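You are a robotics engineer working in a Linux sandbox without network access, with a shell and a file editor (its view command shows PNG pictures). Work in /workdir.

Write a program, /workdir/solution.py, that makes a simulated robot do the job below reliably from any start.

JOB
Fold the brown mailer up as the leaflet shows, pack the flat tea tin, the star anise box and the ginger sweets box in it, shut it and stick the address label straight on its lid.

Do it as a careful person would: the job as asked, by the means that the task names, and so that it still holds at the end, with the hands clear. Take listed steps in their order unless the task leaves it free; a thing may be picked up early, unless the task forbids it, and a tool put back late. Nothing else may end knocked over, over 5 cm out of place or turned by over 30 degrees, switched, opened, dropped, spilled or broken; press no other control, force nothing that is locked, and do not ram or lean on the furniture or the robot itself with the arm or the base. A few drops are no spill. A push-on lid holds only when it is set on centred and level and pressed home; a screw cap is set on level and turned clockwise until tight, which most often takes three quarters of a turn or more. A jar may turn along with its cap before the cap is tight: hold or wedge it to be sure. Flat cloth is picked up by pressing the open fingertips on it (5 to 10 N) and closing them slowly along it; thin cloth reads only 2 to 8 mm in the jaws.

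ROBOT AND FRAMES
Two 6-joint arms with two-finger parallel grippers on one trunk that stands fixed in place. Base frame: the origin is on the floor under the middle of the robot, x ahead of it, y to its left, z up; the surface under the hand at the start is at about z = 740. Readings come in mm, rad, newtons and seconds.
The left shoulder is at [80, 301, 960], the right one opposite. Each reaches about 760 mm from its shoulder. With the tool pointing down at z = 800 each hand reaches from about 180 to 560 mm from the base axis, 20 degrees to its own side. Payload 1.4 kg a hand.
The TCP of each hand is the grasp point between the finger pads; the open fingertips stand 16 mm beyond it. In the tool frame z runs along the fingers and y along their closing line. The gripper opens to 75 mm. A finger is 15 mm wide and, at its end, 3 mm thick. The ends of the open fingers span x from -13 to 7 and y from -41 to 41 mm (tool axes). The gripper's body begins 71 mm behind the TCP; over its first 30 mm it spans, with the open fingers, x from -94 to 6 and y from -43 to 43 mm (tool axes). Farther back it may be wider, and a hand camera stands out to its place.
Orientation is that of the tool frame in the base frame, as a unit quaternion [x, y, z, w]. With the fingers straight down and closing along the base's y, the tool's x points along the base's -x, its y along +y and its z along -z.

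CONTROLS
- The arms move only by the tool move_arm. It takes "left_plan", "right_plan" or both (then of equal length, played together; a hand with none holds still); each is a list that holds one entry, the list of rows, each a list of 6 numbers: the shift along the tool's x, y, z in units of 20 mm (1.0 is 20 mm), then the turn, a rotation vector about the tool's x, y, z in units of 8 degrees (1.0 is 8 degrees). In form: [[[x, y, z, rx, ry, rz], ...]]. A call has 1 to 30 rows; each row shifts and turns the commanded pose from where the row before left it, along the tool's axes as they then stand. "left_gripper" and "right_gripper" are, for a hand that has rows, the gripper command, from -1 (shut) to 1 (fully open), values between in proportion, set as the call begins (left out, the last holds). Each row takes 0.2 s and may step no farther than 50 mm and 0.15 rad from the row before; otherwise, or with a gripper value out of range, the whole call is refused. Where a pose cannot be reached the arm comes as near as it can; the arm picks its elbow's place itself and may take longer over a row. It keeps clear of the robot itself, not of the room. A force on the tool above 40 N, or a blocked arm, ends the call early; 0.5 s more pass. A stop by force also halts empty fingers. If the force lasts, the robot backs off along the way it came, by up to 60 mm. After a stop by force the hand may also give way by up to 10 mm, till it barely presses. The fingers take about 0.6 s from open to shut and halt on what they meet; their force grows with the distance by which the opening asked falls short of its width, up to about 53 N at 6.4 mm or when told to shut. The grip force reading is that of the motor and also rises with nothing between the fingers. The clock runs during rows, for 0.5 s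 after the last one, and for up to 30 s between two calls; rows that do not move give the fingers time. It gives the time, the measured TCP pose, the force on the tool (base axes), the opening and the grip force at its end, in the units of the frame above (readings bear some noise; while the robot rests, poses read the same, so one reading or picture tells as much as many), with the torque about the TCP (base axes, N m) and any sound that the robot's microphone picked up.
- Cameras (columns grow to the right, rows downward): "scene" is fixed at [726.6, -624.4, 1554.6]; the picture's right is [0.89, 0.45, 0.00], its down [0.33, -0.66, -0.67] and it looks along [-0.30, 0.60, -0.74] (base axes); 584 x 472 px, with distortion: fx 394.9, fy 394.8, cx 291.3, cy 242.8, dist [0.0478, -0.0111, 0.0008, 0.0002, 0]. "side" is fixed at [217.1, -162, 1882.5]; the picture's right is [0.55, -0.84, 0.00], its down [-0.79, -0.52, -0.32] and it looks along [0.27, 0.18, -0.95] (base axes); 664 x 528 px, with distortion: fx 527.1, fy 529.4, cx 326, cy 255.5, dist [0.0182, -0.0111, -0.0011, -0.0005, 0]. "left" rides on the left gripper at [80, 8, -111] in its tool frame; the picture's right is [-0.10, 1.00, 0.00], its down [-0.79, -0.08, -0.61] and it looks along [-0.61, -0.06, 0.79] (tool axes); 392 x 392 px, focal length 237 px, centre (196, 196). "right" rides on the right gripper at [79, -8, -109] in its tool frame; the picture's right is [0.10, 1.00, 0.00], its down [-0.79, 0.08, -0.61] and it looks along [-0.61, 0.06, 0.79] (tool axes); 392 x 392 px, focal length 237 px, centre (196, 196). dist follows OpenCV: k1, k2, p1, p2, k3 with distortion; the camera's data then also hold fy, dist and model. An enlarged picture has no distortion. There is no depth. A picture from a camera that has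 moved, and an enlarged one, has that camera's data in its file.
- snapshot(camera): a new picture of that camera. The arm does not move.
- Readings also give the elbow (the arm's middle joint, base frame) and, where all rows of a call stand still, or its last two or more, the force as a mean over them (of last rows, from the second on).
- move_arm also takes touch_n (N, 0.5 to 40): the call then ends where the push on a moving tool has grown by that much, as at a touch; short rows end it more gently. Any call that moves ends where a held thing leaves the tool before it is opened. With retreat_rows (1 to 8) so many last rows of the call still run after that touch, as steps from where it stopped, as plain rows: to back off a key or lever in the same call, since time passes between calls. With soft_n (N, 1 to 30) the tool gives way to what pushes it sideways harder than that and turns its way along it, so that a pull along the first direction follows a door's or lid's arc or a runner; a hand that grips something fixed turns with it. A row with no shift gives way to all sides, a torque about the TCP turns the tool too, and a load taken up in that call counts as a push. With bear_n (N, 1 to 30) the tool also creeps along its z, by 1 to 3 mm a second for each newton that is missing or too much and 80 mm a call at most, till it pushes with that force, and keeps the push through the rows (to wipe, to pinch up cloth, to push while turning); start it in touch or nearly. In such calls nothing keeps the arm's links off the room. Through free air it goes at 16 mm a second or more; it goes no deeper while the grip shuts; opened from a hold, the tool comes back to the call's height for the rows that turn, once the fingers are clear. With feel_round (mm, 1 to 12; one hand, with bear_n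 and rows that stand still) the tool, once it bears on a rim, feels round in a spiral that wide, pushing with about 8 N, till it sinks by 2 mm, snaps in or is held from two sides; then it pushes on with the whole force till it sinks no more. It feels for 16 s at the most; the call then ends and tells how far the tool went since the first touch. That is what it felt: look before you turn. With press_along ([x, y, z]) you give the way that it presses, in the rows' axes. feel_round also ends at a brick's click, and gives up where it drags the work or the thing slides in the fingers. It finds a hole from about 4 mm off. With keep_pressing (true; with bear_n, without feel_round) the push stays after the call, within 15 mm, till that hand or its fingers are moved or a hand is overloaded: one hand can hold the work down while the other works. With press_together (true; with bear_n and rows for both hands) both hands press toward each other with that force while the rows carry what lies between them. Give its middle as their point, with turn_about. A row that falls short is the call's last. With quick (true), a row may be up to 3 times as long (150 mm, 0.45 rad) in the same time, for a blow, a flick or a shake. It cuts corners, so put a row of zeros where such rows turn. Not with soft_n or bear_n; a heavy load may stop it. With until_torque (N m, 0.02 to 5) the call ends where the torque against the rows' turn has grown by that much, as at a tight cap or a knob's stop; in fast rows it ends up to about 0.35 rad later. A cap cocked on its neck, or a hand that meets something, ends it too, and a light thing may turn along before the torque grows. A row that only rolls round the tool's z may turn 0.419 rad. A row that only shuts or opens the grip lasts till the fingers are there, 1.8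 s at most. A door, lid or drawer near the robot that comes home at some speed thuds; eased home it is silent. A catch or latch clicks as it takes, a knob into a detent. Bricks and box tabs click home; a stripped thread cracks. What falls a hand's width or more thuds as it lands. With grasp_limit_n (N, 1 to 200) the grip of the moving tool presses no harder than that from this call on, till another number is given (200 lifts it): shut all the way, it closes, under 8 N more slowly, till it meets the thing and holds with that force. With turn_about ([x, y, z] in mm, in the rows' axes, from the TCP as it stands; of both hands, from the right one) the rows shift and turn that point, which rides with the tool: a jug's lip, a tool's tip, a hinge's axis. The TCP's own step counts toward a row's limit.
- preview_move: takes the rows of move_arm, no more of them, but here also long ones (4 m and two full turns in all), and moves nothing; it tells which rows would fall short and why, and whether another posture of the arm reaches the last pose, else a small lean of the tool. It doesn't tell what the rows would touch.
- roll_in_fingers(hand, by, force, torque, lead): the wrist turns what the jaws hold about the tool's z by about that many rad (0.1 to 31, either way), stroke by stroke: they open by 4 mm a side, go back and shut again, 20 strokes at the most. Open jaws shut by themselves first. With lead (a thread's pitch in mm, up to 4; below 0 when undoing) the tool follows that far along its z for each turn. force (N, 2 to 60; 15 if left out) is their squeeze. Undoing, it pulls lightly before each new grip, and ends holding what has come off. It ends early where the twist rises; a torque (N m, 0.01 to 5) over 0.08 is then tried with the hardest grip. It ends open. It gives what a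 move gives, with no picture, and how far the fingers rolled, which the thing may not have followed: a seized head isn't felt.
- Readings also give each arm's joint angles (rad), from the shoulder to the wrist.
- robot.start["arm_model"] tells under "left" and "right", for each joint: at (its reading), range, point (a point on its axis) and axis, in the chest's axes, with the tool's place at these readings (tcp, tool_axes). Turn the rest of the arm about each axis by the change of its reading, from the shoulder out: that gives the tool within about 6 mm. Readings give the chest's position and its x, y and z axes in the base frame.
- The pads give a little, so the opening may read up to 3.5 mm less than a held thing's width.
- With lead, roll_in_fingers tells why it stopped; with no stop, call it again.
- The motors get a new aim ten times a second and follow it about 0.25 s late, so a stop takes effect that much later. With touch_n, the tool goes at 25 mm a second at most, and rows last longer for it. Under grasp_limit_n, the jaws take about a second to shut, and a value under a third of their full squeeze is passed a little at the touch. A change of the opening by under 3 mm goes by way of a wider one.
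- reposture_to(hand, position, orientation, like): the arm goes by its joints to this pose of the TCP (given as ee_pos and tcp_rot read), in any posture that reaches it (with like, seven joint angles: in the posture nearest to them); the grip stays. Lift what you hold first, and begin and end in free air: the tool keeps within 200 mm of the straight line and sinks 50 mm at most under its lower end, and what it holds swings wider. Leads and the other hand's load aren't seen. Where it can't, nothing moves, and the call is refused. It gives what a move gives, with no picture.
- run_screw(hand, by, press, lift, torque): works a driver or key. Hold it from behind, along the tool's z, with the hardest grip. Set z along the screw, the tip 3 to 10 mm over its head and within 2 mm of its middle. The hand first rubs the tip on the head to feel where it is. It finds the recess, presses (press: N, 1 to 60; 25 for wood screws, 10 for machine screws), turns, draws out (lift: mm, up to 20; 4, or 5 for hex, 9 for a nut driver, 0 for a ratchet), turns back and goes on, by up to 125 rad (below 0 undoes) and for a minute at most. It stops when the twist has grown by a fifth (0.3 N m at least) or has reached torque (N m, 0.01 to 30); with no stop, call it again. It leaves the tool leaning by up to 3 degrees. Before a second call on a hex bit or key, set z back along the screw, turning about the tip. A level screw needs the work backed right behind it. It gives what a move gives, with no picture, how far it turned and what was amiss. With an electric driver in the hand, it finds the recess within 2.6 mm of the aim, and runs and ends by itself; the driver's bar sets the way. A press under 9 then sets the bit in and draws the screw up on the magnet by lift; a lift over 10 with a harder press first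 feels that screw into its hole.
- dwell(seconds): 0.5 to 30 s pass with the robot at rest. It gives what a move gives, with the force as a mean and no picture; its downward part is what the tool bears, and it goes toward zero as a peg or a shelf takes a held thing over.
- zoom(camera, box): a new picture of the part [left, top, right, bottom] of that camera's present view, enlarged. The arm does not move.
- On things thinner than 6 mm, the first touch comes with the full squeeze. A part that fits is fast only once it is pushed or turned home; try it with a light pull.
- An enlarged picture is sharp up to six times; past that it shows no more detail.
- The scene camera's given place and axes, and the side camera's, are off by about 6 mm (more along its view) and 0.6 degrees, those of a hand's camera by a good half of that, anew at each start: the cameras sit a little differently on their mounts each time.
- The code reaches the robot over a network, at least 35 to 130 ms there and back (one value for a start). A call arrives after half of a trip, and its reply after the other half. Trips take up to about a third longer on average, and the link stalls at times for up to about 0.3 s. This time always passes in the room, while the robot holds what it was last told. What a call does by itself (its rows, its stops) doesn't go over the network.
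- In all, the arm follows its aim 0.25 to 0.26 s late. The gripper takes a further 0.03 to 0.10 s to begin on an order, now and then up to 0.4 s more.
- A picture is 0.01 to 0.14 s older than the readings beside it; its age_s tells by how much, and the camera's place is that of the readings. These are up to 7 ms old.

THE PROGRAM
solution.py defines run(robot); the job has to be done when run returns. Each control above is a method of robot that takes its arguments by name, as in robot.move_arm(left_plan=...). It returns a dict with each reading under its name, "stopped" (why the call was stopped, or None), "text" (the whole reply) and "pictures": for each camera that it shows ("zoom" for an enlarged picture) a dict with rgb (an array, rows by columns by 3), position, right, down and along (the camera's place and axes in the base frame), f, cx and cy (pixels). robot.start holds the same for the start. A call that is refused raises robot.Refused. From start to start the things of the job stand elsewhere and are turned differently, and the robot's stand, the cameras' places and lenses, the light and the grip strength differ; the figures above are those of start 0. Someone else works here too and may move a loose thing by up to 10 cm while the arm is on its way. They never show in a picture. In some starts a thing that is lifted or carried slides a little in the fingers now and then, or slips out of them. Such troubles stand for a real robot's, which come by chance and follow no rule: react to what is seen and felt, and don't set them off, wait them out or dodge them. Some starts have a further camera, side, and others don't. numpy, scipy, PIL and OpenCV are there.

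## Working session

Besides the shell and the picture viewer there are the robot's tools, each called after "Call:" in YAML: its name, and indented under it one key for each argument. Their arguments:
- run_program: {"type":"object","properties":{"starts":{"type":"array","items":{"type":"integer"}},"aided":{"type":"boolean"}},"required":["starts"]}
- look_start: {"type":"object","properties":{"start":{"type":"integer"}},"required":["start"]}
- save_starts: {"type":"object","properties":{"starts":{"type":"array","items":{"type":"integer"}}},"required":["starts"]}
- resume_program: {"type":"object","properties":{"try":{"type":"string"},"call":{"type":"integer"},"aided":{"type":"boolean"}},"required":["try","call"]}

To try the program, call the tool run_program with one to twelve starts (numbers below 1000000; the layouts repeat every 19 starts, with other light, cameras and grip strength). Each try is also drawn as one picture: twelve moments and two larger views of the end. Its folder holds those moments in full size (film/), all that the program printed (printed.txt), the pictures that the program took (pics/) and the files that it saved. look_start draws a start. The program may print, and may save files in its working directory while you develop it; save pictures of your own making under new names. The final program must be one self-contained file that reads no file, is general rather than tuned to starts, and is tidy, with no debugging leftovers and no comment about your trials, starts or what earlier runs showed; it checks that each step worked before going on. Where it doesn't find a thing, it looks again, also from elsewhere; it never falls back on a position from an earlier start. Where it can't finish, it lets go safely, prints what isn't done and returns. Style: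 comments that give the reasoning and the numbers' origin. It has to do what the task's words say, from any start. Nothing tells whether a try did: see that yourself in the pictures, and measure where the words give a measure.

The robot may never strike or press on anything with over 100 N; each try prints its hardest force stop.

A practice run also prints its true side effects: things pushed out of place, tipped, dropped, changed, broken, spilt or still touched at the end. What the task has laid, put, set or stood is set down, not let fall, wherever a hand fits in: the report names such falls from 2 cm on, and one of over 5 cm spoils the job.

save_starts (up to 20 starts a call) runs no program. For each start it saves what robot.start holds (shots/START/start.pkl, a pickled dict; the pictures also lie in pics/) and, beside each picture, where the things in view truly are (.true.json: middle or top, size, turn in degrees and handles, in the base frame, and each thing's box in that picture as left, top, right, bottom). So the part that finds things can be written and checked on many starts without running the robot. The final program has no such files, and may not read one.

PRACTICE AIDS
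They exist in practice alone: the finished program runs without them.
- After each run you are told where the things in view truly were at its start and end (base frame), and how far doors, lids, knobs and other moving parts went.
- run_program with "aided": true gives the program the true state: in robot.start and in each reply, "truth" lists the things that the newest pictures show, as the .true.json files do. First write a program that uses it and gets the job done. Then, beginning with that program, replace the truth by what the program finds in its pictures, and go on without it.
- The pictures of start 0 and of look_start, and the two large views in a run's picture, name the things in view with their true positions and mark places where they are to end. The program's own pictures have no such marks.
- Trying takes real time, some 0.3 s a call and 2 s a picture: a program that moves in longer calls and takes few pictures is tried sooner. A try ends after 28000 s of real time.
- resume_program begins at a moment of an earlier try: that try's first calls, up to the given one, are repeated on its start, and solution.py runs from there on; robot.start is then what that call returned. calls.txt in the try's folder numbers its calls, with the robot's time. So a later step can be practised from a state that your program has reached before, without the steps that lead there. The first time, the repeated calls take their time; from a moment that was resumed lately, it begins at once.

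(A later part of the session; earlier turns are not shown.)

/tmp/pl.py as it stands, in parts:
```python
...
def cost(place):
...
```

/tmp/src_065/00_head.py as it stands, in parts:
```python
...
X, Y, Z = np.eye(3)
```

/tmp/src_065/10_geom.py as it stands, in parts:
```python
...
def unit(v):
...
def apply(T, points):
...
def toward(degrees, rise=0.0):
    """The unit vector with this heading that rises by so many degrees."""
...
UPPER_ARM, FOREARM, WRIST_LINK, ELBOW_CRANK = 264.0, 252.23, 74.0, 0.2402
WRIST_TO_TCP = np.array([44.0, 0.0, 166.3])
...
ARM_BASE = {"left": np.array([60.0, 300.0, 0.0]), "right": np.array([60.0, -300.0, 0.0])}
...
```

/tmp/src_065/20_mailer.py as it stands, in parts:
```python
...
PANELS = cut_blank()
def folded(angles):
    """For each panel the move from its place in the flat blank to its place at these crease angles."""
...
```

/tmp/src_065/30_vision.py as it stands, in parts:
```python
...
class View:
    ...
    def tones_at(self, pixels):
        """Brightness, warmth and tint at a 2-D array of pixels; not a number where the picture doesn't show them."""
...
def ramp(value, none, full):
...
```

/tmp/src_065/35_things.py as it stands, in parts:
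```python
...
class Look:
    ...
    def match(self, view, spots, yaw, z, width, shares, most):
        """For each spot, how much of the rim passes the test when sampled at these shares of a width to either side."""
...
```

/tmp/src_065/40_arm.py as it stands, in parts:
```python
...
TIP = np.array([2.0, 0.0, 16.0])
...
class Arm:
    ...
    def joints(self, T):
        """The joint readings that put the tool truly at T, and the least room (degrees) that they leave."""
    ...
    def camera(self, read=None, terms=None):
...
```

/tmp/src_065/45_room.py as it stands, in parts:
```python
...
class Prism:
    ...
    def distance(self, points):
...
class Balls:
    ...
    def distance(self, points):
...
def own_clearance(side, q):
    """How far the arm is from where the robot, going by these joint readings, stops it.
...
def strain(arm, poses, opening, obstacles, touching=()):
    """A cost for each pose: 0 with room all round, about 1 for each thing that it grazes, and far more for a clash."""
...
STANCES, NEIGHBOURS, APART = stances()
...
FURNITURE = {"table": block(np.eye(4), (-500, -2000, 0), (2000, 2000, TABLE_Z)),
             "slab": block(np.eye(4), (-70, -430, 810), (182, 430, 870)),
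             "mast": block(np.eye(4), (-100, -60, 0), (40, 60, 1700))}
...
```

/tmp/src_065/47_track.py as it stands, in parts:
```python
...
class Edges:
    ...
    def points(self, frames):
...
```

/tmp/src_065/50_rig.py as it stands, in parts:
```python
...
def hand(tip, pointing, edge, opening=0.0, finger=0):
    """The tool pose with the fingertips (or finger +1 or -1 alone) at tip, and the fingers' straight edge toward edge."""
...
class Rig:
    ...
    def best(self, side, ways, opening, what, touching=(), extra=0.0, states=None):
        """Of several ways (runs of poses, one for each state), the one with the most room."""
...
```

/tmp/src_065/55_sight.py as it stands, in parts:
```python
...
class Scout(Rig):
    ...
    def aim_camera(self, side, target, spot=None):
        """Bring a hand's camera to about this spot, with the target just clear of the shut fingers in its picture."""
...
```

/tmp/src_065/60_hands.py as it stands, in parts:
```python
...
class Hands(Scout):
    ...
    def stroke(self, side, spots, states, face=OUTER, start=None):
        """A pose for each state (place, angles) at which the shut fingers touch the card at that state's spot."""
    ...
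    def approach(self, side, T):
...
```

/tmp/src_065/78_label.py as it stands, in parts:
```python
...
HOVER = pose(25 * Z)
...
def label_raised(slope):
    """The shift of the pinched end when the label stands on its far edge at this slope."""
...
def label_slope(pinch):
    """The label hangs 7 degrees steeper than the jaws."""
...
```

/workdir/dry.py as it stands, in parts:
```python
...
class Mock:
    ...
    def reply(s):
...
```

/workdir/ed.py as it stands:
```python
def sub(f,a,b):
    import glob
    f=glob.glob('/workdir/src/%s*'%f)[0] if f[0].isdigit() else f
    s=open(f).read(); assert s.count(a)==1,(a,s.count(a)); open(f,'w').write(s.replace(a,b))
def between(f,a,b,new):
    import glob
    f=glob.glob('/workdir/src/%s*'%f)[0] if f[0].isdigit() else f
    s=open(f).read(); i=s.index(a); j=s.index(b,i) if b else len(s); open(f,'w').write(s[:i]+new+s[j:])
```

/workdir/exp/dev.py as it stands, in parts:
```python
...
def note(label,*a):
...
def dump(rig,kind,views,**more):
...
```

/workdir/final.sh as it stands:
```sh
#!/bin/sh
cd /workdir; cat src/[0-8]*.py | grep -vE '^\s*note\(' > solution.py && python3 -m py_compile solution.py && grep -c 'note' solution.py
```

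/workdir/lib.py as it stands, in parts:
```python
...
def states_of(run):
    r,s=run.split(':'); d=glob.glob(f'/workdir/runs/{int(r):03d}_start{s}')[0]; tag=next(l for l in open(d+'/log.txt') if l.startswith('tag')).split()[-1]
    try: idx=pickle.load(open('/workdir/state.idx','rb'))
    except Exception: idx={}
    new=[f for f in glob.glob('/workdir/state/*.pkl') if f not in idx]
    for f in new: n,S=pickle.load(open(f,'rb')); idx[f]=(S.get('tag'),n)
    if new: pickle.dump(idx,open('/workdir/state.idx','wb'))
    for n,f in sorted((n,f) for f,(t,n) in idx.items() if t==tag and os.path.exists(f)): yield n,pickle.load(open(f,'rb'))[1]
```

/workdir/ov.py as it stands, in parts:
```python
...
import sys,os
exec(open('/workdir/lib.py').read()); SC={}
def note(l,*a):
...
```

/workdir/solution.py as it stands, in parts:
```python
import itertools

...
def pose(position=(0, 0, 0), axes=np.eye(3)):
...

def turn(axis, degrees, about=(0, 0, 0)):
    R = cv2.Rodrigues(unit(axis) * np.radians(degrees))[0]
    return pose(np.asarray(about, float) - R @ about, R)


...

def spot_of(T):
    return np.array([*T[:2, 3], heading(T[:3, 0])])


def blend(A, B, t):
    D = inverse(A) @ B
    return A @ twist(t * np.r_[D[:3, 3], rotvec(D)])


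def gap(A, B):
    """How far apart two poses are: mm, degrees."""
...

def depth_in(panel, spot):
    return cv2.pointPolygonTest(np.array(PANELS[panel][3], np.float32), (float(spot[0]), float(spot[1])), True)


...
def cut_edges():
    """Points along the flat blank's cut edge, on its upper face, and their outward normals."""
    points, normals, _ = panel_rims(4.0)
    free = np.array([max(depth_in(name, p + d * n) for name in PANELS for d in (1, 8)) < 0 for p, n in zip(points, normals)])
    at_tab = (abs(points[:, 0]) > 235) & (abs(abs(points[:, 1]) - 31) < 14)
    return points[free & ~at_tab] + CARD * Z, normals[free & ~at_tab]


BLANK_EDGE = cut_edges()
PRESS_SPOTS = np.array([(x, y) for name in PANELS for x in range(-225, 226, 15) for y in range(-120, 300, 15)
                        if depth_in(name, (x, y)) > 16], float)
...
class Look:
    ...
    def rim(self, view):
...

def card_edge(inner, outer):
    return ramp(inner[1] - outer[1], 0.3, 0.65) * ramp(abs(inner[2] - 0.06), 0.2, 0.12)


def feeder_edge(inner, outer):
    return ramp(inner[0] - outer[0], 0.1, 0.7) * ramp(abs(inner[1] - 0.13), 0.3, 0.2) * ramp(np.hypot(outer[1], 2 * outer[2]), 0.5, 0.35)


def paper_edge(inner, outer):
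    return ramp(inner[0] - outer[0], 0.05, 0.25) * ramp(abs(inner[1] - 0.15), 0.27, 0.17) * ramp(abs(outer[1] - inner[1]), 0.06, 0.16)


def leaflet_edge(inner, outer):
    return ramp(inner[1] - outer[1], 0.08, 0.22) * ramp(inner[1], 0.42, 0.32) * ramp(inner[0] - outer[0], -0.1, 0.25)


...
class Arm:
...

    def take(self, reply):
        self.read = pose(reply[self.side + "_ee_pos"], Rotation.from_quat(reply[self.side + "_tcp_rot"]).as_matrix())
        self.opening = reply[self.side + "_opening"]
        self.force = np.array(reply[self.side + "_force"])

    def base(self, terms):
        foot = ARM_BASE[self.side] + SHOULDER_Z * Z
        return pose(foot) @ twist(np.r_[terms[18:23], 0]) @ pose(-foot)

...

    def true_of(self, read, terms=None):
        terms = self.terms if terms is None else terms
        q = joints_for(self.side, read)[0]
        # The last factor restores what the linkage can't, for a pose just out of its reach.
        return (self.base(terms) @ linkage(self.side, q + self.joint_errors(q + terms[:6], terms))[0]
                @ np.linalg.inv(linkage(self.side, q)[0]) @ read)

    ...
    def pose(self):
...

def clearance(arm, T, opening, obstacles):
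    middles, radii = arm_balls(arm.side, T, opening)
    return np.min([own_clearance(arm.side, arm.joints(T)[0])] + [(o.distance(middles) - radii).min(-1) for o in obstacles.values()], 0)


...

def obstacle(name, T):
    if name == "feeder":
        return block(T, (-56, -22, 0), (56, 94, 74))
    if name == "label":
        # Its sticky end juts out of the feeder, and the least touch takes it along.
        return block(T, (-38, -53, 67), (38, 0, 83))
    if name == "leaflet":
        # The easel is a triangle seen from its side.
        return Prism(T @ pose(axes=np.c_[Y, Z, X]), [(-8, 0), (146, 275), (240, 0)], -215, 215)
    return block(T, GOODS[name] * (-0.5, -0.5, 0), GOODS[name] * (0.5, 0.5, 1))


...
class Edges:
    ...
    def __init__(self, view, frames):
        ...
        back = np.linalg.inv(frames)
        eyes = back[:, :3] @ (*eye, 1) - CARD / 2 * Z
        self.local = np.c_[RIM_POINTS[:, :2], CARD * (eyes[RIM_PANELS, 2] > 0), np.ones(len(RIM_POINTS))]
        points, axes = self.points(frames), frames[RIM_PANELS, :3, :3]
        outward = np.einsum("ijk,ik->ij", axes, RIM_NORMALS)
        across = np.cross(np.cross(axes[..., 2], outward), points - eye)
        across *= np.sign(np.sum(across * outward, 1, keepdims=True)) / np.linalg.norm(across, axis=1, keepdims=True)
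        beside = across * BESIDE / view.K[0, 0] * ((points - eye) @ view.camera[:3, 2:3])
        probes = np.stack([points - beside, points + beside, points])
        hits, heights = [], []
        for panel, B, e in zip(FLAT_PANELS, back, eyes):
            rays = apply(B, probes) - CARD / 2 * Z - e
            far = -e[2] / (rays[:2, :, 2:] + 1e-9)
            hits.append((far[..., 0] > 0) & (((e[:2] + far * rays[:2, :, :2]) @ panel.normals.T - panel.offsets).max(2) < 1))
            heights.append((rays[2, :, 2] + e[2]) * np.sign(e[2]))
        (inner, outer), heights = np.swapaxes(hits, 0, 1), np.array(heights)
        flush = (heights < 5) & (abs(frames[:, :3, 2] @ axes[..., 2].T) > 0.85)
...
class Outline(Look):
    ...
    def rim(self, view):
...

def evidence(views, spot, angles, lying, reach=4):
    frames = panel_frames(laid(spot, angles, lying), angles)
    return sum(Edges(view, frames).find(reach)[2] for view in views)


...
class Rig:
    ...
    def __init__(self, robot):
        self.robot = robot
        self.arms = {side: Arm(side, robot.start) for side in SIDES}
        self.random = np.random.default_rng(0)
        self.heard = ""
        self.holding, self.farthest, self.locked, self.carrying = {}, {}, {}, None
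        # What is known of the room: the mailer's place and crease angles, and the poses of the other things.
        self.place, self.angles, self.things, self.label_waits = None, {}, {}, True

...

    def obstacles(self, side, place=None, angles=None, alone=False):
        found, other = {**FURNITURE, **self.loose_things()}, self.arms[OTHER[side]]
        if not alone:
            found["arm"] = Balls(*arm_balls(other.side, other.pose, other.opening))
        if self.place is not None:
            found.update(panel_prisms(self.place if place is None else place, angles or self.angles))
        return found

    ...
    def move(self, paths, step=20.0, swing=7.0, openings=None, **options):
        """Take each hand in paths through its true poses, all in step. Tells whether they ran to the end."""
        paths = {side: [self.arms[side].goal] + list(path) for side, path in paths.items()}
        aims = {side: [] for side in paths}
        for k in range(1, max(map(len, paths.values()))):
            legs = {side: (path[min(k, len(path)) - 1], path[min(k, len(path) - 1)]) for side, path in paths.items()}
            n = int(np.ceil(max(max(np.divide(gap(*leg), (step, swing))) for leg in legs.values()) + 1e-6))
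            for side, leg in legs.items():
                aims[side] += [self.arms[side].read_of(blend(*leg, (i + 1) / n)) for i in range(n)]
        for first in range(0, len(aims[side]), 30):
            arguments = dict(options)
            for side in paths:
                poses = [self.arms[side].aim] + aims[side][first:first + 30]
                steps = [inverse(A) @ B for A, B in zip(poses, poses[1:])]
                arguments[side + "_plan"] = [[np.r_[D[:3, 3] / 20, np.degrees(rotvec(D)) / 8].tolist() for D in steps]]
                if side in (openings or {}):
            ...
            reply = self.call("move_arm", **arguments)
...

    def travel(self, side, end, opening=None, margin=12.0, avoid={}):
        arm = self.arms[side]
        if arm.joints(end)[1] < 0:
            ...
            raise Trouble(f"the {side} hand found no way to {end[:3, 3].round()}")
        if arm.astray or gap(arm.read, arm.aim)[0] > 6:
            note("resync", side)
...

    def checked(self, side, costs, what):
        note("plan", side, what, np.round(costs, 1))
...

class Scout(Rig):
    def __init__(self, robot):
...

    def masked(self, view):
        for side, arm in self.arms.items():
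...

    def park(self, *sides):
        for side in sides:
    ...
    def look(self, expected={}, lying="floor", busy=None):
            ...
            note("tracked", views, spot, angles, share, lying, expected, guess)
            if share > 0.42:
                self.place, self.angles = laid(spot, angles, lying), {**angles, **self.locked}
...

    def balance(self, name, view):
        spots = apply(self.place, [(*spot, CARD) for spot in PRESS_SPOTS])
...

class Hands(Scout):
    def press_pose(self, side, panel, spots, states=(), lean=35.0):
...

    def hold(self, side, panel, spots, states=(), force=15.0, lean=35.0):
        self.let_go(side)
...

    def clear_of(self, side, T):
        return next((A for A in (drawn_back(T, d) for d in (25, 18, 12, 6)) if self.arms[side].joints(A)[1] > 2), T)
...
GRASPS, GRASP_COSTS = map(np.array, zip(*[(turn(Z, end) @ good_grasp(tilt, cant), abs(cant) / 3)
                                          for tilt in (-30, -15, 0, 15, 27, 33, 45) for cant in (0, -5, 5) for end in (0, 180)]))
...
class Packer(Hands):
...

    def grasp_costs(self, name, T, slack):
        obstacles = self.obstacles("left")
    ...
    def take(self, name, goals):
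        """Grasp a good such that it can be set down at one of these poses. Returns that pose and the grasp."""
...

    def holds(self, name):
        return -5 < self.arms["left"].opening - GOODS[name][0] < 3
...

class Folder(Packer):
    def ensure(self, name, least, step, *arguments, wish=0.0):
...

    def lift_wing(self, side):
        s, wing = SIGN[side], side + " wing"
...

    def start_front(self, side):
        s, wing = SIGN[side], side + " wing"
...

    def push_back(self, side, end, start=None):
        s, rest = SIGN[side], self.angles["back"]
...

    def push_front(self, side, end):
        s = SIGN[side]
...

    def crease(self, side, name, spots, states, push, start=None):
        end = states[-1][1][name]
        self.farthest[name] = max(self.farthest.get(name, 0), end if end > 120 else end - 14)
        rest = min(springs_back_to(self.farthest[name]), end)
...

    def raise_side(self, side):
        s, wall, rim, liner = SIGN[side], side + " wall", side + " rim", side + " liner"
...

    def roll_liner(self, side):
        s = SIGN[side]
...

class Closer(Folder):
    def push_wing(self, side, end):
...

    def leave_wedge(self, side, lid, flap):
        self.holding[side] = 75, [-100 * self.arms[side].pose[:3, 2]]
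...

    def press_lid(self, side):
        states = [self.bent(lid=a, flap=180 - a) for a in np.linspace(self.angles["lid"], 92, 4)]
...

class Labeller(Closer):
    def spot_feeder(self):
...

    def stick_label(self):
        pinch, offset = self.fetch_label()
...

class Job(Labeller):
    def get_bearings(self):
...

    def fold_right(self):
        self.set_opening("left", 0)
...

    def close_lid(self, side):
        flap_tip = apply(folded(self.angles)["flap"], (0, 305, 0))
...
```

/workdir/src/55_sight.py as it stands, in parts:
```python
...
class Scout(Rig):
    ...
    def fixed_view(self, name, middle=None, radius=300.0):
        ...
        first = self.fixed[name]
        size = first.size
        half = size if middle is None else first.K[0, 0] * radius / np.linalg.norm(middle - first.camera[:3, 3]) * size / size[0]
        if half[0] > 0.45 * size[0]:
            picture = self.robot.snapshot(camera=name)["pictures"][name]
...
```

View /workdir/runs/065_start133/film.png

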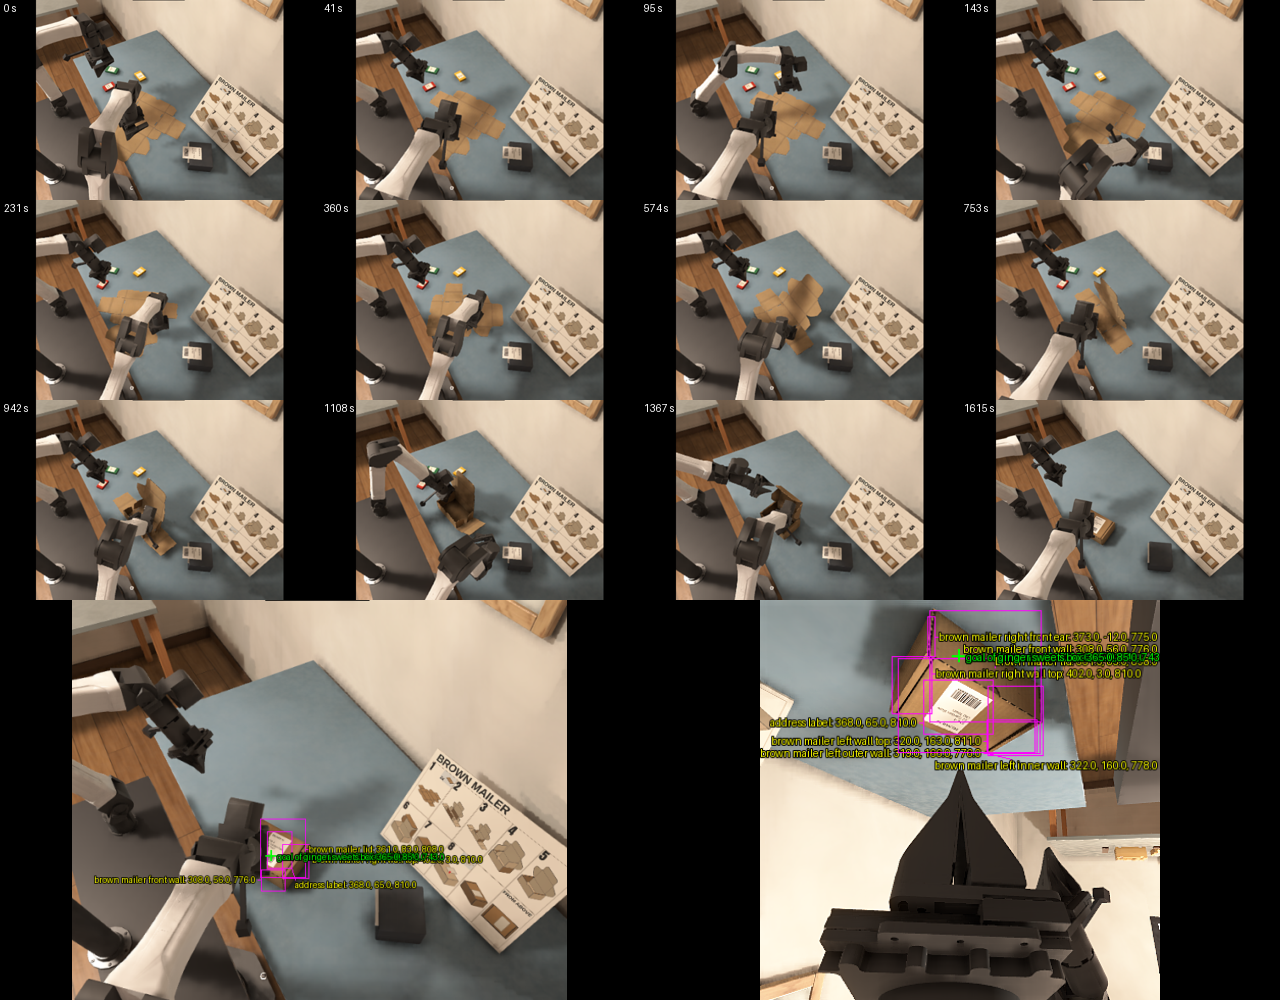

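```bash
cd /workdir; cat > /tmp/bk.py <<'E'
import sys,re
exec(open('/workdir/lib.py').read())
for d in sorted(glob.glob('/workdir/runs/06[345]_start*')):
    run='%d:%s'%(int(d.split('/')[-1][:3]),d.split('start')[-1]); L=open(d+'/log.txt').read()
    if '== fold_right' not in L: continue
    L=L[L.index('== fold_right'):]; L=L[:L.index('look wedged')] if 'look wedged' in L else L
    calls=[(int(m[1]),m[2]) for m in re.finditer(r'#(\d+) look (\w+)',L)]
    S=dict(states_of(run)); out=[]
    for c,w in calls[3:]:
        k=min(n for n in S if n>c); s=S[k]; a,t=s['angles'],s['ANG']
        top=lambda a:apply(folded(a)['lid'],(0,242.8,0))[1]
        out.append('%s %.0f/%.0f %.0f/%.0f %+.0f'%(w[:2],a['back'],t['back'],a['lid'],t['lid'],top(a)-top(t)))
    print(run,' | '.join(out[:1]+out[-2:]))
E
OMP_NUM_THREADS=1 python3 /tmp/bk.py
```

```text
63:100 pa 86/86 -2/-2 +1 | cr 92/91 -2/-1 +0 | be 84/83 0/1 -1
63:101 pa 86/85 -2/-1 +1 | cr 91/91 -1/-1 +1 | be 87/83 -2/1 -6
63:103 pa 87/86 -2/-1 -0 | cr 91/91 -1/-1 +1 | be 84/84 1/2 -0
63:104 pa 86/86 -2/-2 +0 | cr 90/91 -1/-1 +0 | be 83/83 0/-2 -1
63:107 pa 86/86 -0/0 +1 | cr 90/91 -1/-1 +1 | be 83/83 -2/-2 +1
63:108 pa 87/86 -1/-0 -1 | cr 91/91 -1/-1 +0 | be 84/84 1/1 -0
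63:110 pa 86/86 0/0 +1 | cr 90/91 -1/-1 +1 | be 83/83 1/1 +2
63:111 pa 86/86 -1/-0 -0 | cr 91/91 -1/-1 -1 | be 86/83 1/4 -1
63:112 pa 86/86 -2/-1 +2 | cr 89/91 0/-1 +2 | be 85/84 -2/-1 -4
63:113 pa 86/86 -2/-1 +1 | cr 90/91 0/-1 +0 | be 85/84 -2/-2 -5
63:115 pa 86/86 0/0 +0 | cr 91/91 -1/-1 +0 | be 83/83 0/1 +2
63:99 pa 86/86 -2/-2 +1 | cr 90/91 0/-1 +0 | be 83/83 0/-1 +0
64:104 pa 86/86 -0/-0 +1 | cr 91/91 -1/-1 +1 | be 83/83 1/1 +1
64:110 pa 86/86 -2/-1 +1 | cr 90/91 -0/-1 +1 | be 83/83 -1/-0 +3
64:112 pa 87/87 -2/-2 +2 | cr 90/91 -0/-1 +2 | be 82/84 0/-2 -0
64:114 tr 86/86 -0/-0 +0 | cr 91/91 -1/-1 -1 | be 85/83 -1/1 -0
64:117 tr 86/86 0/0 +1 | cr 91/91 -1/-1 -0 | be 84/84 1/1 -0
64:120 pa 86/86 -2/-2 +0 | cr 91/91 -2/-1 +0 | be 86/84 -3/1 -1
64:121 pa 86/86 -1/0 +0 | cr 90/91 -1/-1 +2 | be 84/83 -0/1 -0
64:122 pa 86/86 -1/-1 -0 | cr 90/91 -0/-1 +0 | be 83/83 1/1 +0
64:124 pa 86/86 -1/-1 +0 | cr 92/91 -3/-1 +0 | be 85/83 -0/2 -1
64:128 pa 86/87 -1/-1 +2 | cr 90/91 -0/-1 +2 | be 85/84 -2/-1 -2
65:116 tr 86/86 -1/-0 +0 | cr 91/91 -2/-1 +0 | be 84/83 1/1 -0
65:117 pa 86/86 -1/-1 +0 | cr 91/91 -1/-1 -0 | be 84/83 1/1 -1
65:128 pa 85/86 0/0 +2 | cr 90/91 -0/-1 +2 | be 83/84 2/1 +1
65:130 pa 86/86 -1/0 +0 | cr 91/91 -2/-1 -0 | be 86/83 -1/4 +1
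65:131 pa 86/86 -0/-0 +1 | cr 91/91 -1/-1 +0 | be 84/84 1/1 -0
65:132 pa 87/86 -3/-1 +2 | cr 90/91 -0/-1 +2 | be 83/84 -1/-1 +1
65:133 pa 85/84 -2/-1 -0 | cr 86/86 -1/-5 -7 | be 82/83 -5/-7 -0
65:134 pa 87/86 -1/0 -0 | cr 91/91 -1/-1 -0 | be 84/84 -1/1 +1
65:135 pa 85/85 -2/-2 +1 | cr 89/90 0/-1 +0 | be 83/83 -2/-2 +0
65:136 pa 86/86 -1/-0 -0 | cr 89/91 2/-1 -1 | be 83/83 -2/-1 +2
65:137 pa 86/86 -0/0 +1 | cr 90/91 -1/-1 +0 | be 84/84 -3/-2 +2
65:144 pa 86/86 -1/-0 +2 | cr 90/91 0/-1 +1 | be 86/83 -2/-1 -5
```

```bash
cd /workdir; cat > /tmp/e3.py <<'E'
from ed import *
import re,glob
def doc(f,sig,text):
    """put a docstring under the def/class line that starts with sig"""
    p=glob.glob('/workdir/src/%s*'%f)[0]; L=open(p).read().split('\n')
    k=[i for i,l in enumerate(L) if l.strip().startswith(sig)]; assert len(k)==1,(sig,k); i=k[0]
    ind=' '*(len(L[i])-len(L[i].lstrip())+4); assert '"""' not in L[i+1],sig
    L[i+1:i+1]=[ind+'"""'+text+'"""']+['']*(sig.startswith('class')); open(p,'w').write('\n'.join(L))
def above(f,start,text):
    p=glob.glob('/workdir/src/%s*'%f)[0]; L=open(p).read().split('\n')
    k=[i for i,l in enumerate(L) if l.strip().startswith(start)]; assert len(k)==1,(start,k); i=k[0]
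    ind=' '*(len(L[i])-len(L[i].lstrip())); L[i:i]=[ind+'# '+t for t in text.split('\n')]; open(p,'w').write('\n'.join(L))
sub('00','import itertools','''"""Fold the brown mailer up, pack the three goods in it, shut it and stick the address label on its lid.

The hands truly lie some degrees off their readings, so both arms are first calibrated on pictures of the flat
blank. From then on the program keeps a model of the mailer: its place and the angle of each crease. Each stroke
is planned on that model, for the stance of the hand that has the most room, and the model is fitted to new
pictures after it; a step that fell short is repeated. The folds follow the leaflet: front and back up, ears in,
side walls rolled over them till the tabs click, goods in, wings in, flap tucked.

Units are mm, degrees and newtons unless noted. Sizes of the things are measured on enlarged pictures.
"""

import itertools''')
doc('10','def turn(','A turn about an axis through a point.')
doc('10','def spot_of(','Where a pose lies on the table: x, y and yaw.')
doc('10','def blend(','The pose that lies the share t of the way from A to B.')
doc('20','def depth_in(',"How far a spot of the flat blank lies inside a panel's outline; below 0 outside it.")
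above('20','at_tab =',"The liners' tabs jut out of the outline here.")
above('20','PRESS_SPOTS =',"Spots that are a finger's width clear of all cuts and creases.")
above('35','def card_edge(',"In tones, the table is cool (warmth under 0), white paper is about 0.13 warm and the card about 0.55.\nEach test gives 0 to 1 for the tones just inside and just outside a rim.")
doc('35','def feeder_edge(','The white label against the dark feeder or the table.')
doc('35','def paper_edge(','The white label against the card or the table.')
doc('35','def leaflet_edge(','The cream sheet against the table.')
doc('40','def take(',"Take this arm's readings from a reply.")
doc('40','def base(',"How the arm's base is shifted and tilted.")
doc('40','def true_of(',"The tool's true pose where it reads this one.")
doc('45','def clearance(','The least distance from the arm to any obstacle, for one pose or many.')
doc('45','def obstacle(','The room that a loose thing takes up at the pose T.')
doc('47','def evidence(','How well the views bear out this state of the mailer.')
above('47','probes = np.stack',"Sight lines just inside and just outside each edge tell which panels hide it, and which lie behind it.")
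above('50','self.holding, self.farthest',"For each hand that holds the mailer, how to let go; for each crease, how far it has been bent; the angles\nthat the tabs have fixed; the hand that carries a good.")
doc('50','def obstacles(','All that one arm has to keep clear of, with the mailer as it is or in another state.')
doc('50','def travel(','Go through free air to a pose.')
above('50','if arm.astray or gap(',"This control takes an absolute pose, so after it the commanded pose is known again.")
above('50','for first in range(0, len(aims',"A call takes 30 rows, in units of 20 mm and 8 degrees.")
doc('50','def checked(','Refuse a plan that would clash with something, rather than only graze it.')
doc('55','class Scout(','Finds the things and follows the mailer.')
doc('55','def masked(','The view with both arms blotted out.')
doc('55','def park(','Let go, and watch the mailer from the perch.')
doc('55','def balance(',"Set a camera's gains such that the flat blank has the same colour in all pictures.")
above('55','if share > 0.42',"Edges against the pale wall or in shadow don't show, so a right fit finds 50 to 80 % of the outline.")
doc('60','class Hands(',"Pushes and holds the card with the fingertips. Spots on it are given by their place in the flat blank.")
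doc('60','def hold(','Hold a panel down on the table at one of these spots.')
doc('60','def clear_of(','The pose a little back from T from which it is approached.')
doc('65','def grasp_costs(',"The cost of each grasp of a good at T, the jaws wider than it by slack.")
doc('65','def holds(',"The pads give, so the opening reads up to 3.5 mm less than the good's width.")
doc('70','class Folder(',"Folds the tray. A crease keeps two thirds of its bend, so it is taken to 140 or 150 degrees to rest near 90.")
doc('70','def lift_wing(',"Get a fingertip under the flat blank, at a wing of the lid.")
doc('70','def start_front(',"Hold the front down and lift all the rest by a wing, which puts a first bend in the front's crease.")
doc('70','def push_back(',"Push the back to the angle end: by the flap for its long lever, and past upright by the back itself.")
doc('70','def push_front(',"Push the front to the angle end. A full push takes it over the floor, so then a side wall is held instead.")
doc('70','def crease(',"Bend the named crease through these states, let it spring back and see where it rests.")
above('70','self.farthest[name] =',"A short stroke is not held, and so sets like one that is 14 degrees shorter.")
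doc('70','def raise_side(',"Stand a side wall up once, so that it springs back no farther than the open jaws can get under it.")
doc('70','def roll_liner(',"Roll a liner over the ears and squeeze it against its wall till both tabs click. The hand then stays astride it.")
doc('75','class Closer(',"Shuts the lid: its wings and its flap have to go inside the walls.")
doc('75','def leave_wedge(',"Let go of the lid, which should spring back to these angles.")
doc('75','def press_lid(',"Press a lid home whose flap is already in the box.")
doc('78','class Labeller(',"The feeder stands on the right, so the right hand brings the label while the left one watches and presses.")
doc('78','def stick_label(',"Lay the label once the box is seen to lie still, press it on all over, and see that it lies straight.")
doc('80','class Job(',"The steps of the job, in their order.")
doc('80','def fold_right(',"The left hand, still astride the finished wall, holds the box for the other one.")
doc('80','def close_lid(',"Tuck the flap in or, where its tip is already behind the front wall, only press the lid down.")
E
PYTHONPATH=. python3 /tmp/e3.py; ./final.sh; awk 'length>130{print FILENAME": "FNR": "length}' src/*.py | wc -l;  awk 'length>125{print FILENAME":"FNR": "$0}' src/*.py | cut -c5-; wc solution.py
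```

```text
2
25
35_things.py:28:         return np.mean([np.nan_to_num(self.test(view.tones_at(pixels - s * across), view.tones_at(pixels + s * across))).mean(1)
35_things.py:36:             shares = np.array([[self.match(view, spots, a, z, 2.5 * step, (0.3, 0.65, 1), 120) for a in yaws] for view in views])
35_things.py:54:             shares[np.ix_(abs(wrap(yaws - yaws[i], self.period)) < 40, np.linalg.norm(spots - spots[j], axis=1) < 3 * self.size)] = 0
35_things.py:74:     return ramp(inner[0] - outer[0], 0.1, 0.7) * ramp(abs(inner[1] - 0.13), 0.3, 0.2) * ramp(np.hypot(outer[1], 2 * outer[2]), 0.5, 0.35)
35_things.py:79:     return ramp(inner[0] - outer[0], 0.05, 0.25) * ramp(abs(inner[1] - 0.15), 0.27, 0.17) * ramp(abs(outer[1] - inner[1]), 0.06, 0.16)
35_things.py:112:          **{name: Look(*rectangle(w, n, pose(h * Z)), h, colour_edge(*GOOD_COLOURS[name]), 9, 180) for name, (w, n, h) in GOODS.items()}}
45_room.py:89:     return np.minimum((np.minimum(upper_arm, shoulder) - size).min(-1), (FURNITURE["slab"].distance(middles) - radii).min(-1) + 11)
45_room.py:95:     return np.min([own_clearance(arm.side, arm.joints(T)[0])] + [(o.distance(middles) - radii).min(-1) for o in obstacles.values()], 0)
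47_track.py:21:     """The points on the mailer's edges that a view should show. Some are on its outline, the others have card behind them."""
47_track.py:44:         keep = inner.any(0) & ~((inner | outer) & (heights < -3) | outer & flush).any(0) & np.isfinite(view.tones_at(pixels[None])[0, 0])
47_track.py:70:         light, warmth, tint = np.mean([self.view.tones_at(lines + s * self.across[:, None, ::-1] * (1, -1)) for s in (-2, 0, 2)], 0)
47_track.py:81:         clear = np.where(self.outline[:, None], ramp(inner - outer, 0.12, 0.3) * ramp(step, 0.01, 0.04), ramp(step, 0.03, 0.14) * (outer > 0.25))
47_track.py:87:         return offsets[best + pad] + 0.25 * (c - a) / np.maximum(2 * b - a - c, 1e-6) * (clear.max(1) > 0), clear.max(1), self.weights @ evidence
47_track.py:102:             self.rims[view] = (points[edges.outline], normals[edges.outline]) if edges.outline.sum() > 15 else (Z[None], 0 * Z[None])
47_track.py:113:     """Fit the mailer's spot and all its angles to the edges nearby. Returns them, and the share of its outline that was found."""
47_track.py:133:                 offs.append(np.sign(off) * np.sqrt(0.5 * edges.weights ** 2 * clear * np.log1p((4 * off / reach) ** 2)) * max(reach / 4, 1))
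47_track.py:143:     """The mailer's spot and angles from a guess at them. The angles named as unsure may be far off; if wide, the spot too."""
55_sight.py:24:         self.fixed = {name: View(picture) for name, picture in robot.start.get("pictures", {}).items() if name in ("scene", "side")}
55_sight.py:43:         half = size if middle is None else first.K[0, 0] * radius / np.linalg.norm(middle - first.camera[:3, 3]) * size / size[0]
55_sight.py:197:             views += [self.watch(side, np.array([x, s * aim, TABLE_Z]), np.array([190, s * y, 1080])) for x, aim in (near, far)]
60_hands.py:61:             worst = np.maximum(worst[keep], strain(self.arms[side], poses, 0, self.obstacles(side, *state), (panel, "table")))
60_hands.py:82:             cost[cost < 9] += strain(self.arms[side], poses[cost < 9], 0, self.obstacles(side, place, angles), (panel, "table"))
60_hands.py:156:             far = np.max([np.linalg.norm(PRESS_SPOTS - apply(inverse(place), ARM_BASE[side])[:2], axis=1) for place in places], 0)
60_hands.py:165:             T = self.best(side, pose(tips[::5] - (STANCES @ TIP)[:, None], STANCES[:, None]), 0, "slide the blank", [*PANELS, "table"],
60_hands.py:166:                           30 * STANCES @ unit(WRIST_TO_TCP + TIP) @ unit(Z + 0.1 * ahead), [(place, self.angles) for place in places[::5]])[0]
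65_goods.py:16:                                           for tilt in (-30, -15, 0, 15, 27, 33, 45) for cant in (0, -5, 5) for end in (0, 180)]))
65_goods.py:34:         out_of_reach = (arm.joints(pose(50 * Z) @ T @ GRASPS)[1] < 2) | (arm.joints(farther @ GRASPS)[0][:, 2] < ELBOW_CRANK + 0.2)
65_goods.py:61:         shift = shifts[min(np.argsort(costs)[:25], key=lambda i: costs[i] + self.grasp_costs(name, lengthwise(track[-1, i]), 18).min())]
65_goods.py:146:                 self.aim_camera("left", near[:3, 3], near[:3, 3] + 280 * Z + 0.4 * (ARM_BASE["left"] - near[:3, 3]) * (1, 1, 0))
65_goods.py:157:         return sum(max(22 - obstacle(name, T).distance(points).min(), 0) for name, T in self.things.items() if name not in GOODS)
65_goods.py:166:             stops = [pose(blend(start, end, t)[:3, 3] + np.array([x, y, 0]) * (0 < t < 1), blend(start, end, t ** delay)[:3, :3])
65_goods.py:194:         goal = min((pose((14, y, 0)) @ WORK_PLACE for y in range(-15, 50, 8)), key=lambda T: self.crowding(apply(T, BLANK_EDGE[0])))
70_fold.py:12:         """Repeat a step till this crease is seen to stand at the least angle that will do, and up to twice for the one wished."""
70_fold.py:35:                 way = self.best(side, ways, 0, "get under the wing", [wing, "table"], [(c[0] / 30) ** 2 + c[1] / 5 for c in choices])
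70_fold.py:49:         self.sweep(side, [(s * x, 197) for x in (134, 128, 122, 116)], states, (1.5, 1.8), back_to=4, start=self.arms[side].goal)
70_fold.py:61:         self.approach(side, self.stroke(side, 3 * [(s * 62, 256)], [(flat, {**self.angles, "back": a}) for a in (12, 20, 30)])[0])
70_fold.py:106:         states = [self.bent(**{ear: a, wall: np.interp(a, (0, 35), leans)}) for a in (first, *np.linspace(first + 12, end, 11))]
70_fold.py:114:         grasps = [pose((SIGN[side] * x, -59.1, height)) @ turn(Y, SIGN[side] * a) @ hand((0, 0, 0), -Z, s * X) for x, a, s in choices]
70_fold.py:137:         """Pinch a panel in the best of these grips, take the creases to the angles far, and ease them back to where they rest."""
70_fold.py:158:         grips = [hand((s * 108, 190, CARD / 2), toward(-90 - s * lean), flip * X) for lean in range(15, 66, 10) for flip in (1, -1)]
70_fold.py:195:         ways = [[self.place @ T @ pose((s * opening / 2, y, 0)) @ turn(X, lean) @ hand((0, 0, 0), -Z, flip * Y) for T in tips]
70_fold.py:197:         way = self.best(side, ways, opening, "roll the liner over", (wall, rim, liner), [abs(c[0]) / 30 for c in choices], states)
70_fold.py:206:         """Roll a liner over the ears and squeeze it against its wall till both tabs click. The hand then stays astride it."""
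75_lid.py:17:         grips = [hand((s * x, 282, CARD / 2), toward(-90 - s * lean), flip * X) for x in (35, 50) for lean in range(25, 62, 6) for flip in (1, -1)]
75_lid.py:44:         release = [(a, 110, opening, dip + a - 90, on_lid) for a, opening, dip in ((70, 45, 58), (72, 51, 68), (74, 58, 76), (77, 68, 80))]
75_lid.py:50:         ways = [[self.place @ folded(angles)["lid"] @ pose(tip) @ turn(X, -tilt) @ hand((0, 0, opening / 2), toward(-90 - s * lean), flip * X)
75_lid.py:52:         way = self.best(side, ways, [stage[2] for stage in stages], "tuck the flap in", ("flap", "lid"), [c[0] / 40 for c in choices], states)
78_label.py:64:             return poses + [label @ pose((0, 22, 75)) @ T, goal @ HOVER @ label_raised(label_slope(pinch)) @ pinch, goal @ pinch]
  2284  16422 124765 solution.py
```

```bash
cd /workdir; cat > wrap.py <<'E'
import ast,glob,re
W=125
def split(line,stack0):
    """best break of a long line inside brackets"""
    stack=list(stack0); best=None; q=None
    for i,c in enumerate(line):
        if q:
            if c==q: q=None
            continue
        if c in '"\'': q=c
        elif c in '([{': stack.append(i+1)
        elif c in ')]}': stack.pop()
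        elif c==' ' and stack and i>len(line)-len(line.lstrip())+20 and i<=W:
            kind=0 if line[i:].startswith(' for ') else 1 if line[i-1]==',' else 2.5 if re.match(r' [*+&|] ',line[i:]) else None
            if kind is None or stack[-1]+len(line)-i-1>W: continue
            if kind==1 and re.search(r' for [\w, ()]*$',line[:i]) and ' in ' not in line[line.rfind(' for ',0,i):i]: continue
            score=3*len(stack)+kind+(i/200 if kind==0 else -i/200)
            if best is None or score<best[0]: best=(score,i,stack[-1])
    return best and [line[:best[1]],' '*best[2]+line[best[1]+1:]]
import sys
for f in sorted(glob.glob('src/*.py')):
    s=open(f).read(); out=[]; stack=[]; indoc=False
    for n,l in enumerate(s.split('\n')):
        text=indoc or l.strip().startswith(('"""','#')); indoc^=l.count('"""')==1
        new=[l]
        if len(l)>W and not l.strip().startswith('note('):
            new=(not text and split(l,stack)) or [l]
            print(*([f'MANUAL {f}:{n+1}'] if len(new)==1 else []),*new,sep='\n')
        out+=new
        if not text:
            for m in new:
                for i,c in enumerate(re.sub(r'"[^"]*"',lambda m:'_'*len(m[0]),m)):
                    if c in '([{': stack.append(i+1)
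                    elif c in ')]}': stack.pop()
    t='\n'.join(out); assert ast.dump(ast.parse(s))==ast.dump(ast.parse(t))
    if sys.argv[1:]: open(f,'w').write(t)
E
cat > /tmp/e4.py <<'E'
from ed import *
sub('35','''        return np.mean([np.nan_to_num(self.test(view.tones_at(pixels - s * across), view.tones_at(pixels + s * across))).mean(1)
                        for s in shares], 0)''','''        passed = [self.test(view.tones_at(pixels - s * across), view.tones_at(pixels + s * across)) for s in shares]
        return np.nan_to_num(passed).mean((0, 2))''')
sub('35','''    return ramp(inner[0] - outer[0], 0.1, 0.7) * ramp(abs(inner[1] - 0.13), 0.3, 0.2) * ramp(np.hypot(outer[1], 2 * outer[2]), 0.5, 0.35)''','''    white = ramp(inner[0] - outer[0], 0.1, 0.7) * ramp(abs(inner[1] - 0.13), 0.3, 0.2)
    return white * ramp(np.hypot(outer[1], 2 * outer[2]), 0.5, 0.35)''')
sub('35','''    return ramp(inner[0] - outer[0], 0.05, 0.25) * ramp(abs(inner[1] - 0.15), 0.27, 0.17) * ramp(abs(outer[1] - inner[1]), 0.06, 0.16)''','''    white = ramp(inner[0] - outer[0], 0.05, 0.25) * ramp(abs(inner[1] - 0.15), 0.27, 0.17)
    return white * ramp(abs(outer[1] - inner[1]), 0.06, 0.16)''')
sub('45','''    return np.minimum((np.minimum(upper_arm, shoulder) - size).min(-1), (FURNITURE["slab"].distance(middles) - radii).min(-1) + 11)''','''    slab = (FURNITURE["slab"].distance(middles) - radii).min(-1) + 11
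    return np.minimum((np.minimum(upper_arm, shoulder) - size).min(-1), slab)''')
sub('45','''    return np.min([own_clearance(arm.side, arm.joints(T)[0])] + [(o.distance(middles) - radii).min(-1) for o in obstacles.values()], 0)''','''    distances = [(o.distance(middles) - radii).min(-1) for o in obstacles.values()]
    return np.min([own_clearance(arm.side, arm.joints(T)[0]), *distances], 0)''')
sub('47','''that a view should show. Some are on its outline, the others have card behind them.''','''that a view should show: on its outline, or with card behind them.''')
sub('47','''        keep = inner.any(0) & ~((inner | outer) & (heights < -3) | outer & flush).any(0) & np.isfinite(view.tones_at(pixels[None])[0, 0])''','''        hidden = ((inner | outer) & (heights < -3) | outer & flush).any(0)
        keep = inner.any(0) & ~hidden & np.isfinite(view.tones_at(pixels[None])[0, 0])''')
sub('47','''        light, warmth, tint = np.mean([self.view.tones_at(lines + s * self.across[:, None, ::-1] * (1, -1)) for s in (-2, 0, 2)], 0)''','''        along = self.across[:, None, ::-1] * (1, -1)
        light, warmth, tint = np.mean([self.view.tones_at(lines + s * along) for s in (-2, 0, 2)], 0)''')
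sub('47','''        return offsets[best + pad] + 0.25 * (c - a) / np.maximum(2 * b - a - c, 1e-6) * (clear.max(1) > 0), clear.max(1), self.weights @ evidence''','''        shifts = offsets[best + pad] + 0.25 * (c - a) / np.maximum(2 * b - a - c, 1e-6) * (clear.max(1) > 0)
        return shifts, clear.max(1), self.weights @ evidence''')
sub('47','''            self.rims[view] = (points[edges.outline], normals[edges.outline]) if edges.outline.sum() > 15 else (Z[None], 0 * Z[None])''','''            shown = edges.outline
            self.rims[view] = (points[shown], normals[shown]) if shown.sum() > 15 else (Z[None], 0 * Z[None])''')
sub('47','''Fit the mailer's spot and all its angles to the edges nearby. Returns them, and the share of its outline that was found.''','''Fit the mailer's spot and angles to the edges nearby. Returns them, and the share of its outline found.''')
sub('47','''                offs.append(np.sign(off) * np.sqrt(0.5 * edges.weights ** 2 * clear * np.log1p((4 * off / reach) ** 2)) * max(reach / 4, 1))''','''                loss = 0.5 * edges.weights ** 2 * clear * np.log1p((4 * off / reach) ** 2)
                offs.append(np.sign(off) * np.sqrt(loss) * max(reach / 4, 1))''')
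sub('47','''from a guess at them. The angles named as unsure''','''from a guess. The angles named as unsure''')
sub('55','''        half = size if middle is None else first.K[0, 0] * radius / np.linalg.norm(middle - first.camera[:3, 3]) * size / size[0]''','''        half = size
        if middle is not None:
            half = first.K[0, 0] * radius / np.linalg.norm(middle - first.camera[:3, 3]) * size / size[0]''')
sub('55','''        size = first.size
        half = size
''','''        half = size = first.size
''')
sub('60','''            worst = np.maximum(worst[keep], strain(self.arms[side], poses, 0, self.obstacles(side, *state), (panel, "table")))''','''            obstacles = self.obstacles(side, *state)
            worst = np.maximum(worst[keep], strain(self.arms[side], poses, 0, obstacles, (panel, "table")))''')
sub('60','''            cost[cost < 9] += strain(self.arms[side], poses[cost < 9], 0, self.obstacles(side, place, angles), (panel, "table"))''','''            obstacles = self.obstacles(side, place, angles)
            cost[cost < 9] += strain(self.arms[side], poses[cost < 9], 0, obstacles, (panel, "table"))''')
sub('60','''            T = self.best(side, pose(tips[::5] - (STANCES @ TIP)[:, None], STANCES[:, None]), 0, "slide the blank", [*PANELS, "table"],
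                          30 * STANCES @ unit(WRIST_TO_TCP + TIP) @ unit(Z + 0.1 * ahead), [(place, self.angles) for place in places[::5]])[0]''','''            leaning = 30 * STANCES @ unit(WRIST_TO_TCP + TIP) @ unit(Z + 0.1 * ahead)
            ways = pose(tips[::5] - (STANCES @ TIP)[:, None], STANCES[:, None])
            states = [(place, self.angles) for place in places[::5]]
            T = self.best(side, ways, 0, "slide the blank", [*PANELS, "table"], leaning, states)[0]''')
sub('65','''        out_of_reach = (arm.joints(pose(50 * Z) @ T @ GRASPS)[1] < 2) | (arm.joints(farther @ GRASPS)[0][:, 2] < ELBOW_CRANK + 0.2)''','''        stretched = arm.joints(farther @ GRASPS)[0][:, 2] < ELBOW_CRANK + 0.2
        out_of_reach = stretched | (arm.joints(pose(50 * Z) @ T @ GRASPS)[1] < 2)''')
sub('65','''                self.aim_camera("left", near[:3, 3], near[:3, 3] + 280 * Z + 0.4 * (ARM_BASE["left"] - near[:3, 3]) * (1, 1, 0))''','''                target = near[:3, 3]
                self.aim_camera("left", target, target + 280 * Z + 0.4 * (ARM_BASE["left"] - target) * (1, 1, 0))''')
sub('70','''Repeat a step till this crease is seen to stand at the least angle that will do, and up to twice for the one wished.''','''Repeat a step till this crease is seen at the least angle that will do, and up to twice for the one wished.''')
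sub('70','''Pinch a panel in the best of these grips, take the creases to the angles far, and ease them back to where they rest.''','''Pinch a panel in the best of these grips, take the creases to the angles far, and ease them back to rest.''')
sub('70','''Roll a liner over the ears and squeeze it against its wall till both tabs click. The hand then stays astride it.''','''Roll a liner over the ears and squeeze it to its wall till both tabs click. The hand stays astride it.''')
sub('70','''        self.approach(side, self.stroke(side, 3 * [(s * 62, 256)], [(flat, {**self.angles, "back": a}) for a in (12, 20, 30)])[0])''','''        rising = [(flat, {**self.angles, "back": a}) for a in (12, 20, 30)]
        self.approach(side, self.stroke(side, 3 * [(s * 62, 256)], rising)[0])''')
sub('75','''        ways = [[self.place @ folded(angles)["lid"] @ pose(tip) @ turn(X, -tilt) @ hand((0, 0, opening / 2), toward(-90 - s * lean), flip * X)
''','''        ways = [[self.place @ folded(angles)["lid"] @ pose(tip) @ turn(X, -tilt)
                 @ hand((0, 0, opening / 2), toward(-90 - s * lean), flip * X)
''')
sub('78','''            return poses + [label @ pose((0, 22, 75)) @ T, goal @ HOVER @ label_raised(label_slope(pinch)) @ pinch, goal @ pinch]''','''            hover = goal @ HOVER @ label_raised(label_slope(pinch))
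            return poses + [label @ pose((0, 22, 75)) @ T, hover @ pinch, goal @ pinch]''')
E
PYTHONPATH=. python3 /tmp/e4.py; python3 wrap.py write
```

```text
            shares = np.array([[self.match(view, spots, a, z, 2.5 * step, (0.3, 0.65, 1), 120) for a in yaws]
                               for view in views])
            shares[np.ix_(abs(wrap(yaws - yaws[i], self.period)) < 40,
                          np.linalg.norm(spots - spots[j], axis=1) < 3 * self.size)] = 0
         **{name: Look(*rectangle(w, n, pose(h * Z)), h, colour_edge(*GOOD_COLOURS[name]), 9, 180)
            for name, (w, n, h) in GOODS.items()}}
        clear = np.where(self.outline[:, None], ramp(inner - outer, 0.12, 0.3) * ramp(step, 0.01, 0.04),
                         ramp(step, 0.03, 0.14) * (outer > 0.25))
        self.fixed = {name: View(picture)
                      for name, picture in robot.start.get("pictures", {}).items() if name in ("scene", "side")}
            views += [self.watch(side, np.array([x, s * aim, TABLE_Z]), np.array([190, s * y, 1080]))
                      for x, aim in (near, far)]
            far = np.max([np.linalg.norm(PRESS_SPOTS - apply(inverse(place), ARM_BASE[side])[:2], axis=1)
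                          for place in places], 0)
                                          for tilt in (-30, -15, 0, 15, 27, 33, 45)
                                          for cant in (0, -5, 5) for end in (0, 180)]))
        shift = shifts[min(np.argsort(costs)[:25],
                           key=lambda i: costs[i] + self.grasp_costs(name, lengthwise(track[-1, i]), 18).min())]
        return sum(max(22 - obstacle(name, T).distance(points).min(), 0)
                   for name, T in self.things.items() if name not in GOODS)
            stops = [pose(blend(start, end, t)[:3, 3] + np.array([x, y, 0]) * (0 < t < 1),
                          blend(start, end, t ** delay)[:3, :3])
        goal = min((pose((14, y, 0)) @ WORK_PLACE for y in range(-15, 50, 8)),
                   key=lambda T: self.crowding(apply(T, BLANK_EDGE[0])))
                way = self.best(side, ways, 0, "get under the wing", [wing, "table"],
                                [(c[0] / 30) ** 2 + c[1] / 5 for c in choices])
        self.sweep(side, [(s * x, 197) for x in (134, 128, 122, 116)], states, (1.5, 1.8), back_to=4,
                   start=self.arms[side].goal)
        states = [self.bent(**{ear: a, wall: np.interp(a, (0, 35), leans)})
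                  for a in (first, *np.linspace(first + 12, end, 11))]
        grasps = [pose((SIGN[side] * x, -59.1, height)) @ turn(Y, SIGN[side] * a) @ hand((0, 0, 0), -Z, s * X)
                  for x, a, s in choices]
        grips = [hand((s * 108, 190, CARD / 2), toward(-90 - s * lean), flip * X)
                 for lean in range(15, 66, 10) for flip in (1, -1)]
        ways = [[self.place @ T @ pose((s * opening / 2, y, 0)) @ turn(X, lean) @ hand((0, 0, 0), -Z, flip * Y)
                 for T in tips]
        way = self.best(side, ways, opening, "roll the liner over", (wall, rim, liner), [abs(c[0]) / 30 for c in choices],
                        states)
        grips = [hand((s * x, 282, CARD / 2), toward(-90 - s * lean), flip * X)
                 for x in (35, 50) for lean in range(25, 62, 6) for flip in (1, -1)]
        release = [(a, 110, opening, dip + a - 90, on_lid)
                   for a, opening, dip in ((70, 45, 58), (72, 51, 68), (74, 58, 76), (77, 68, 80))]
        way = self.best(side, ways, [stage[2] for stage in stages], "tuck the flap in", ("flap", "lid"),
                        [c[0] / 40 for c in choices], states)
```

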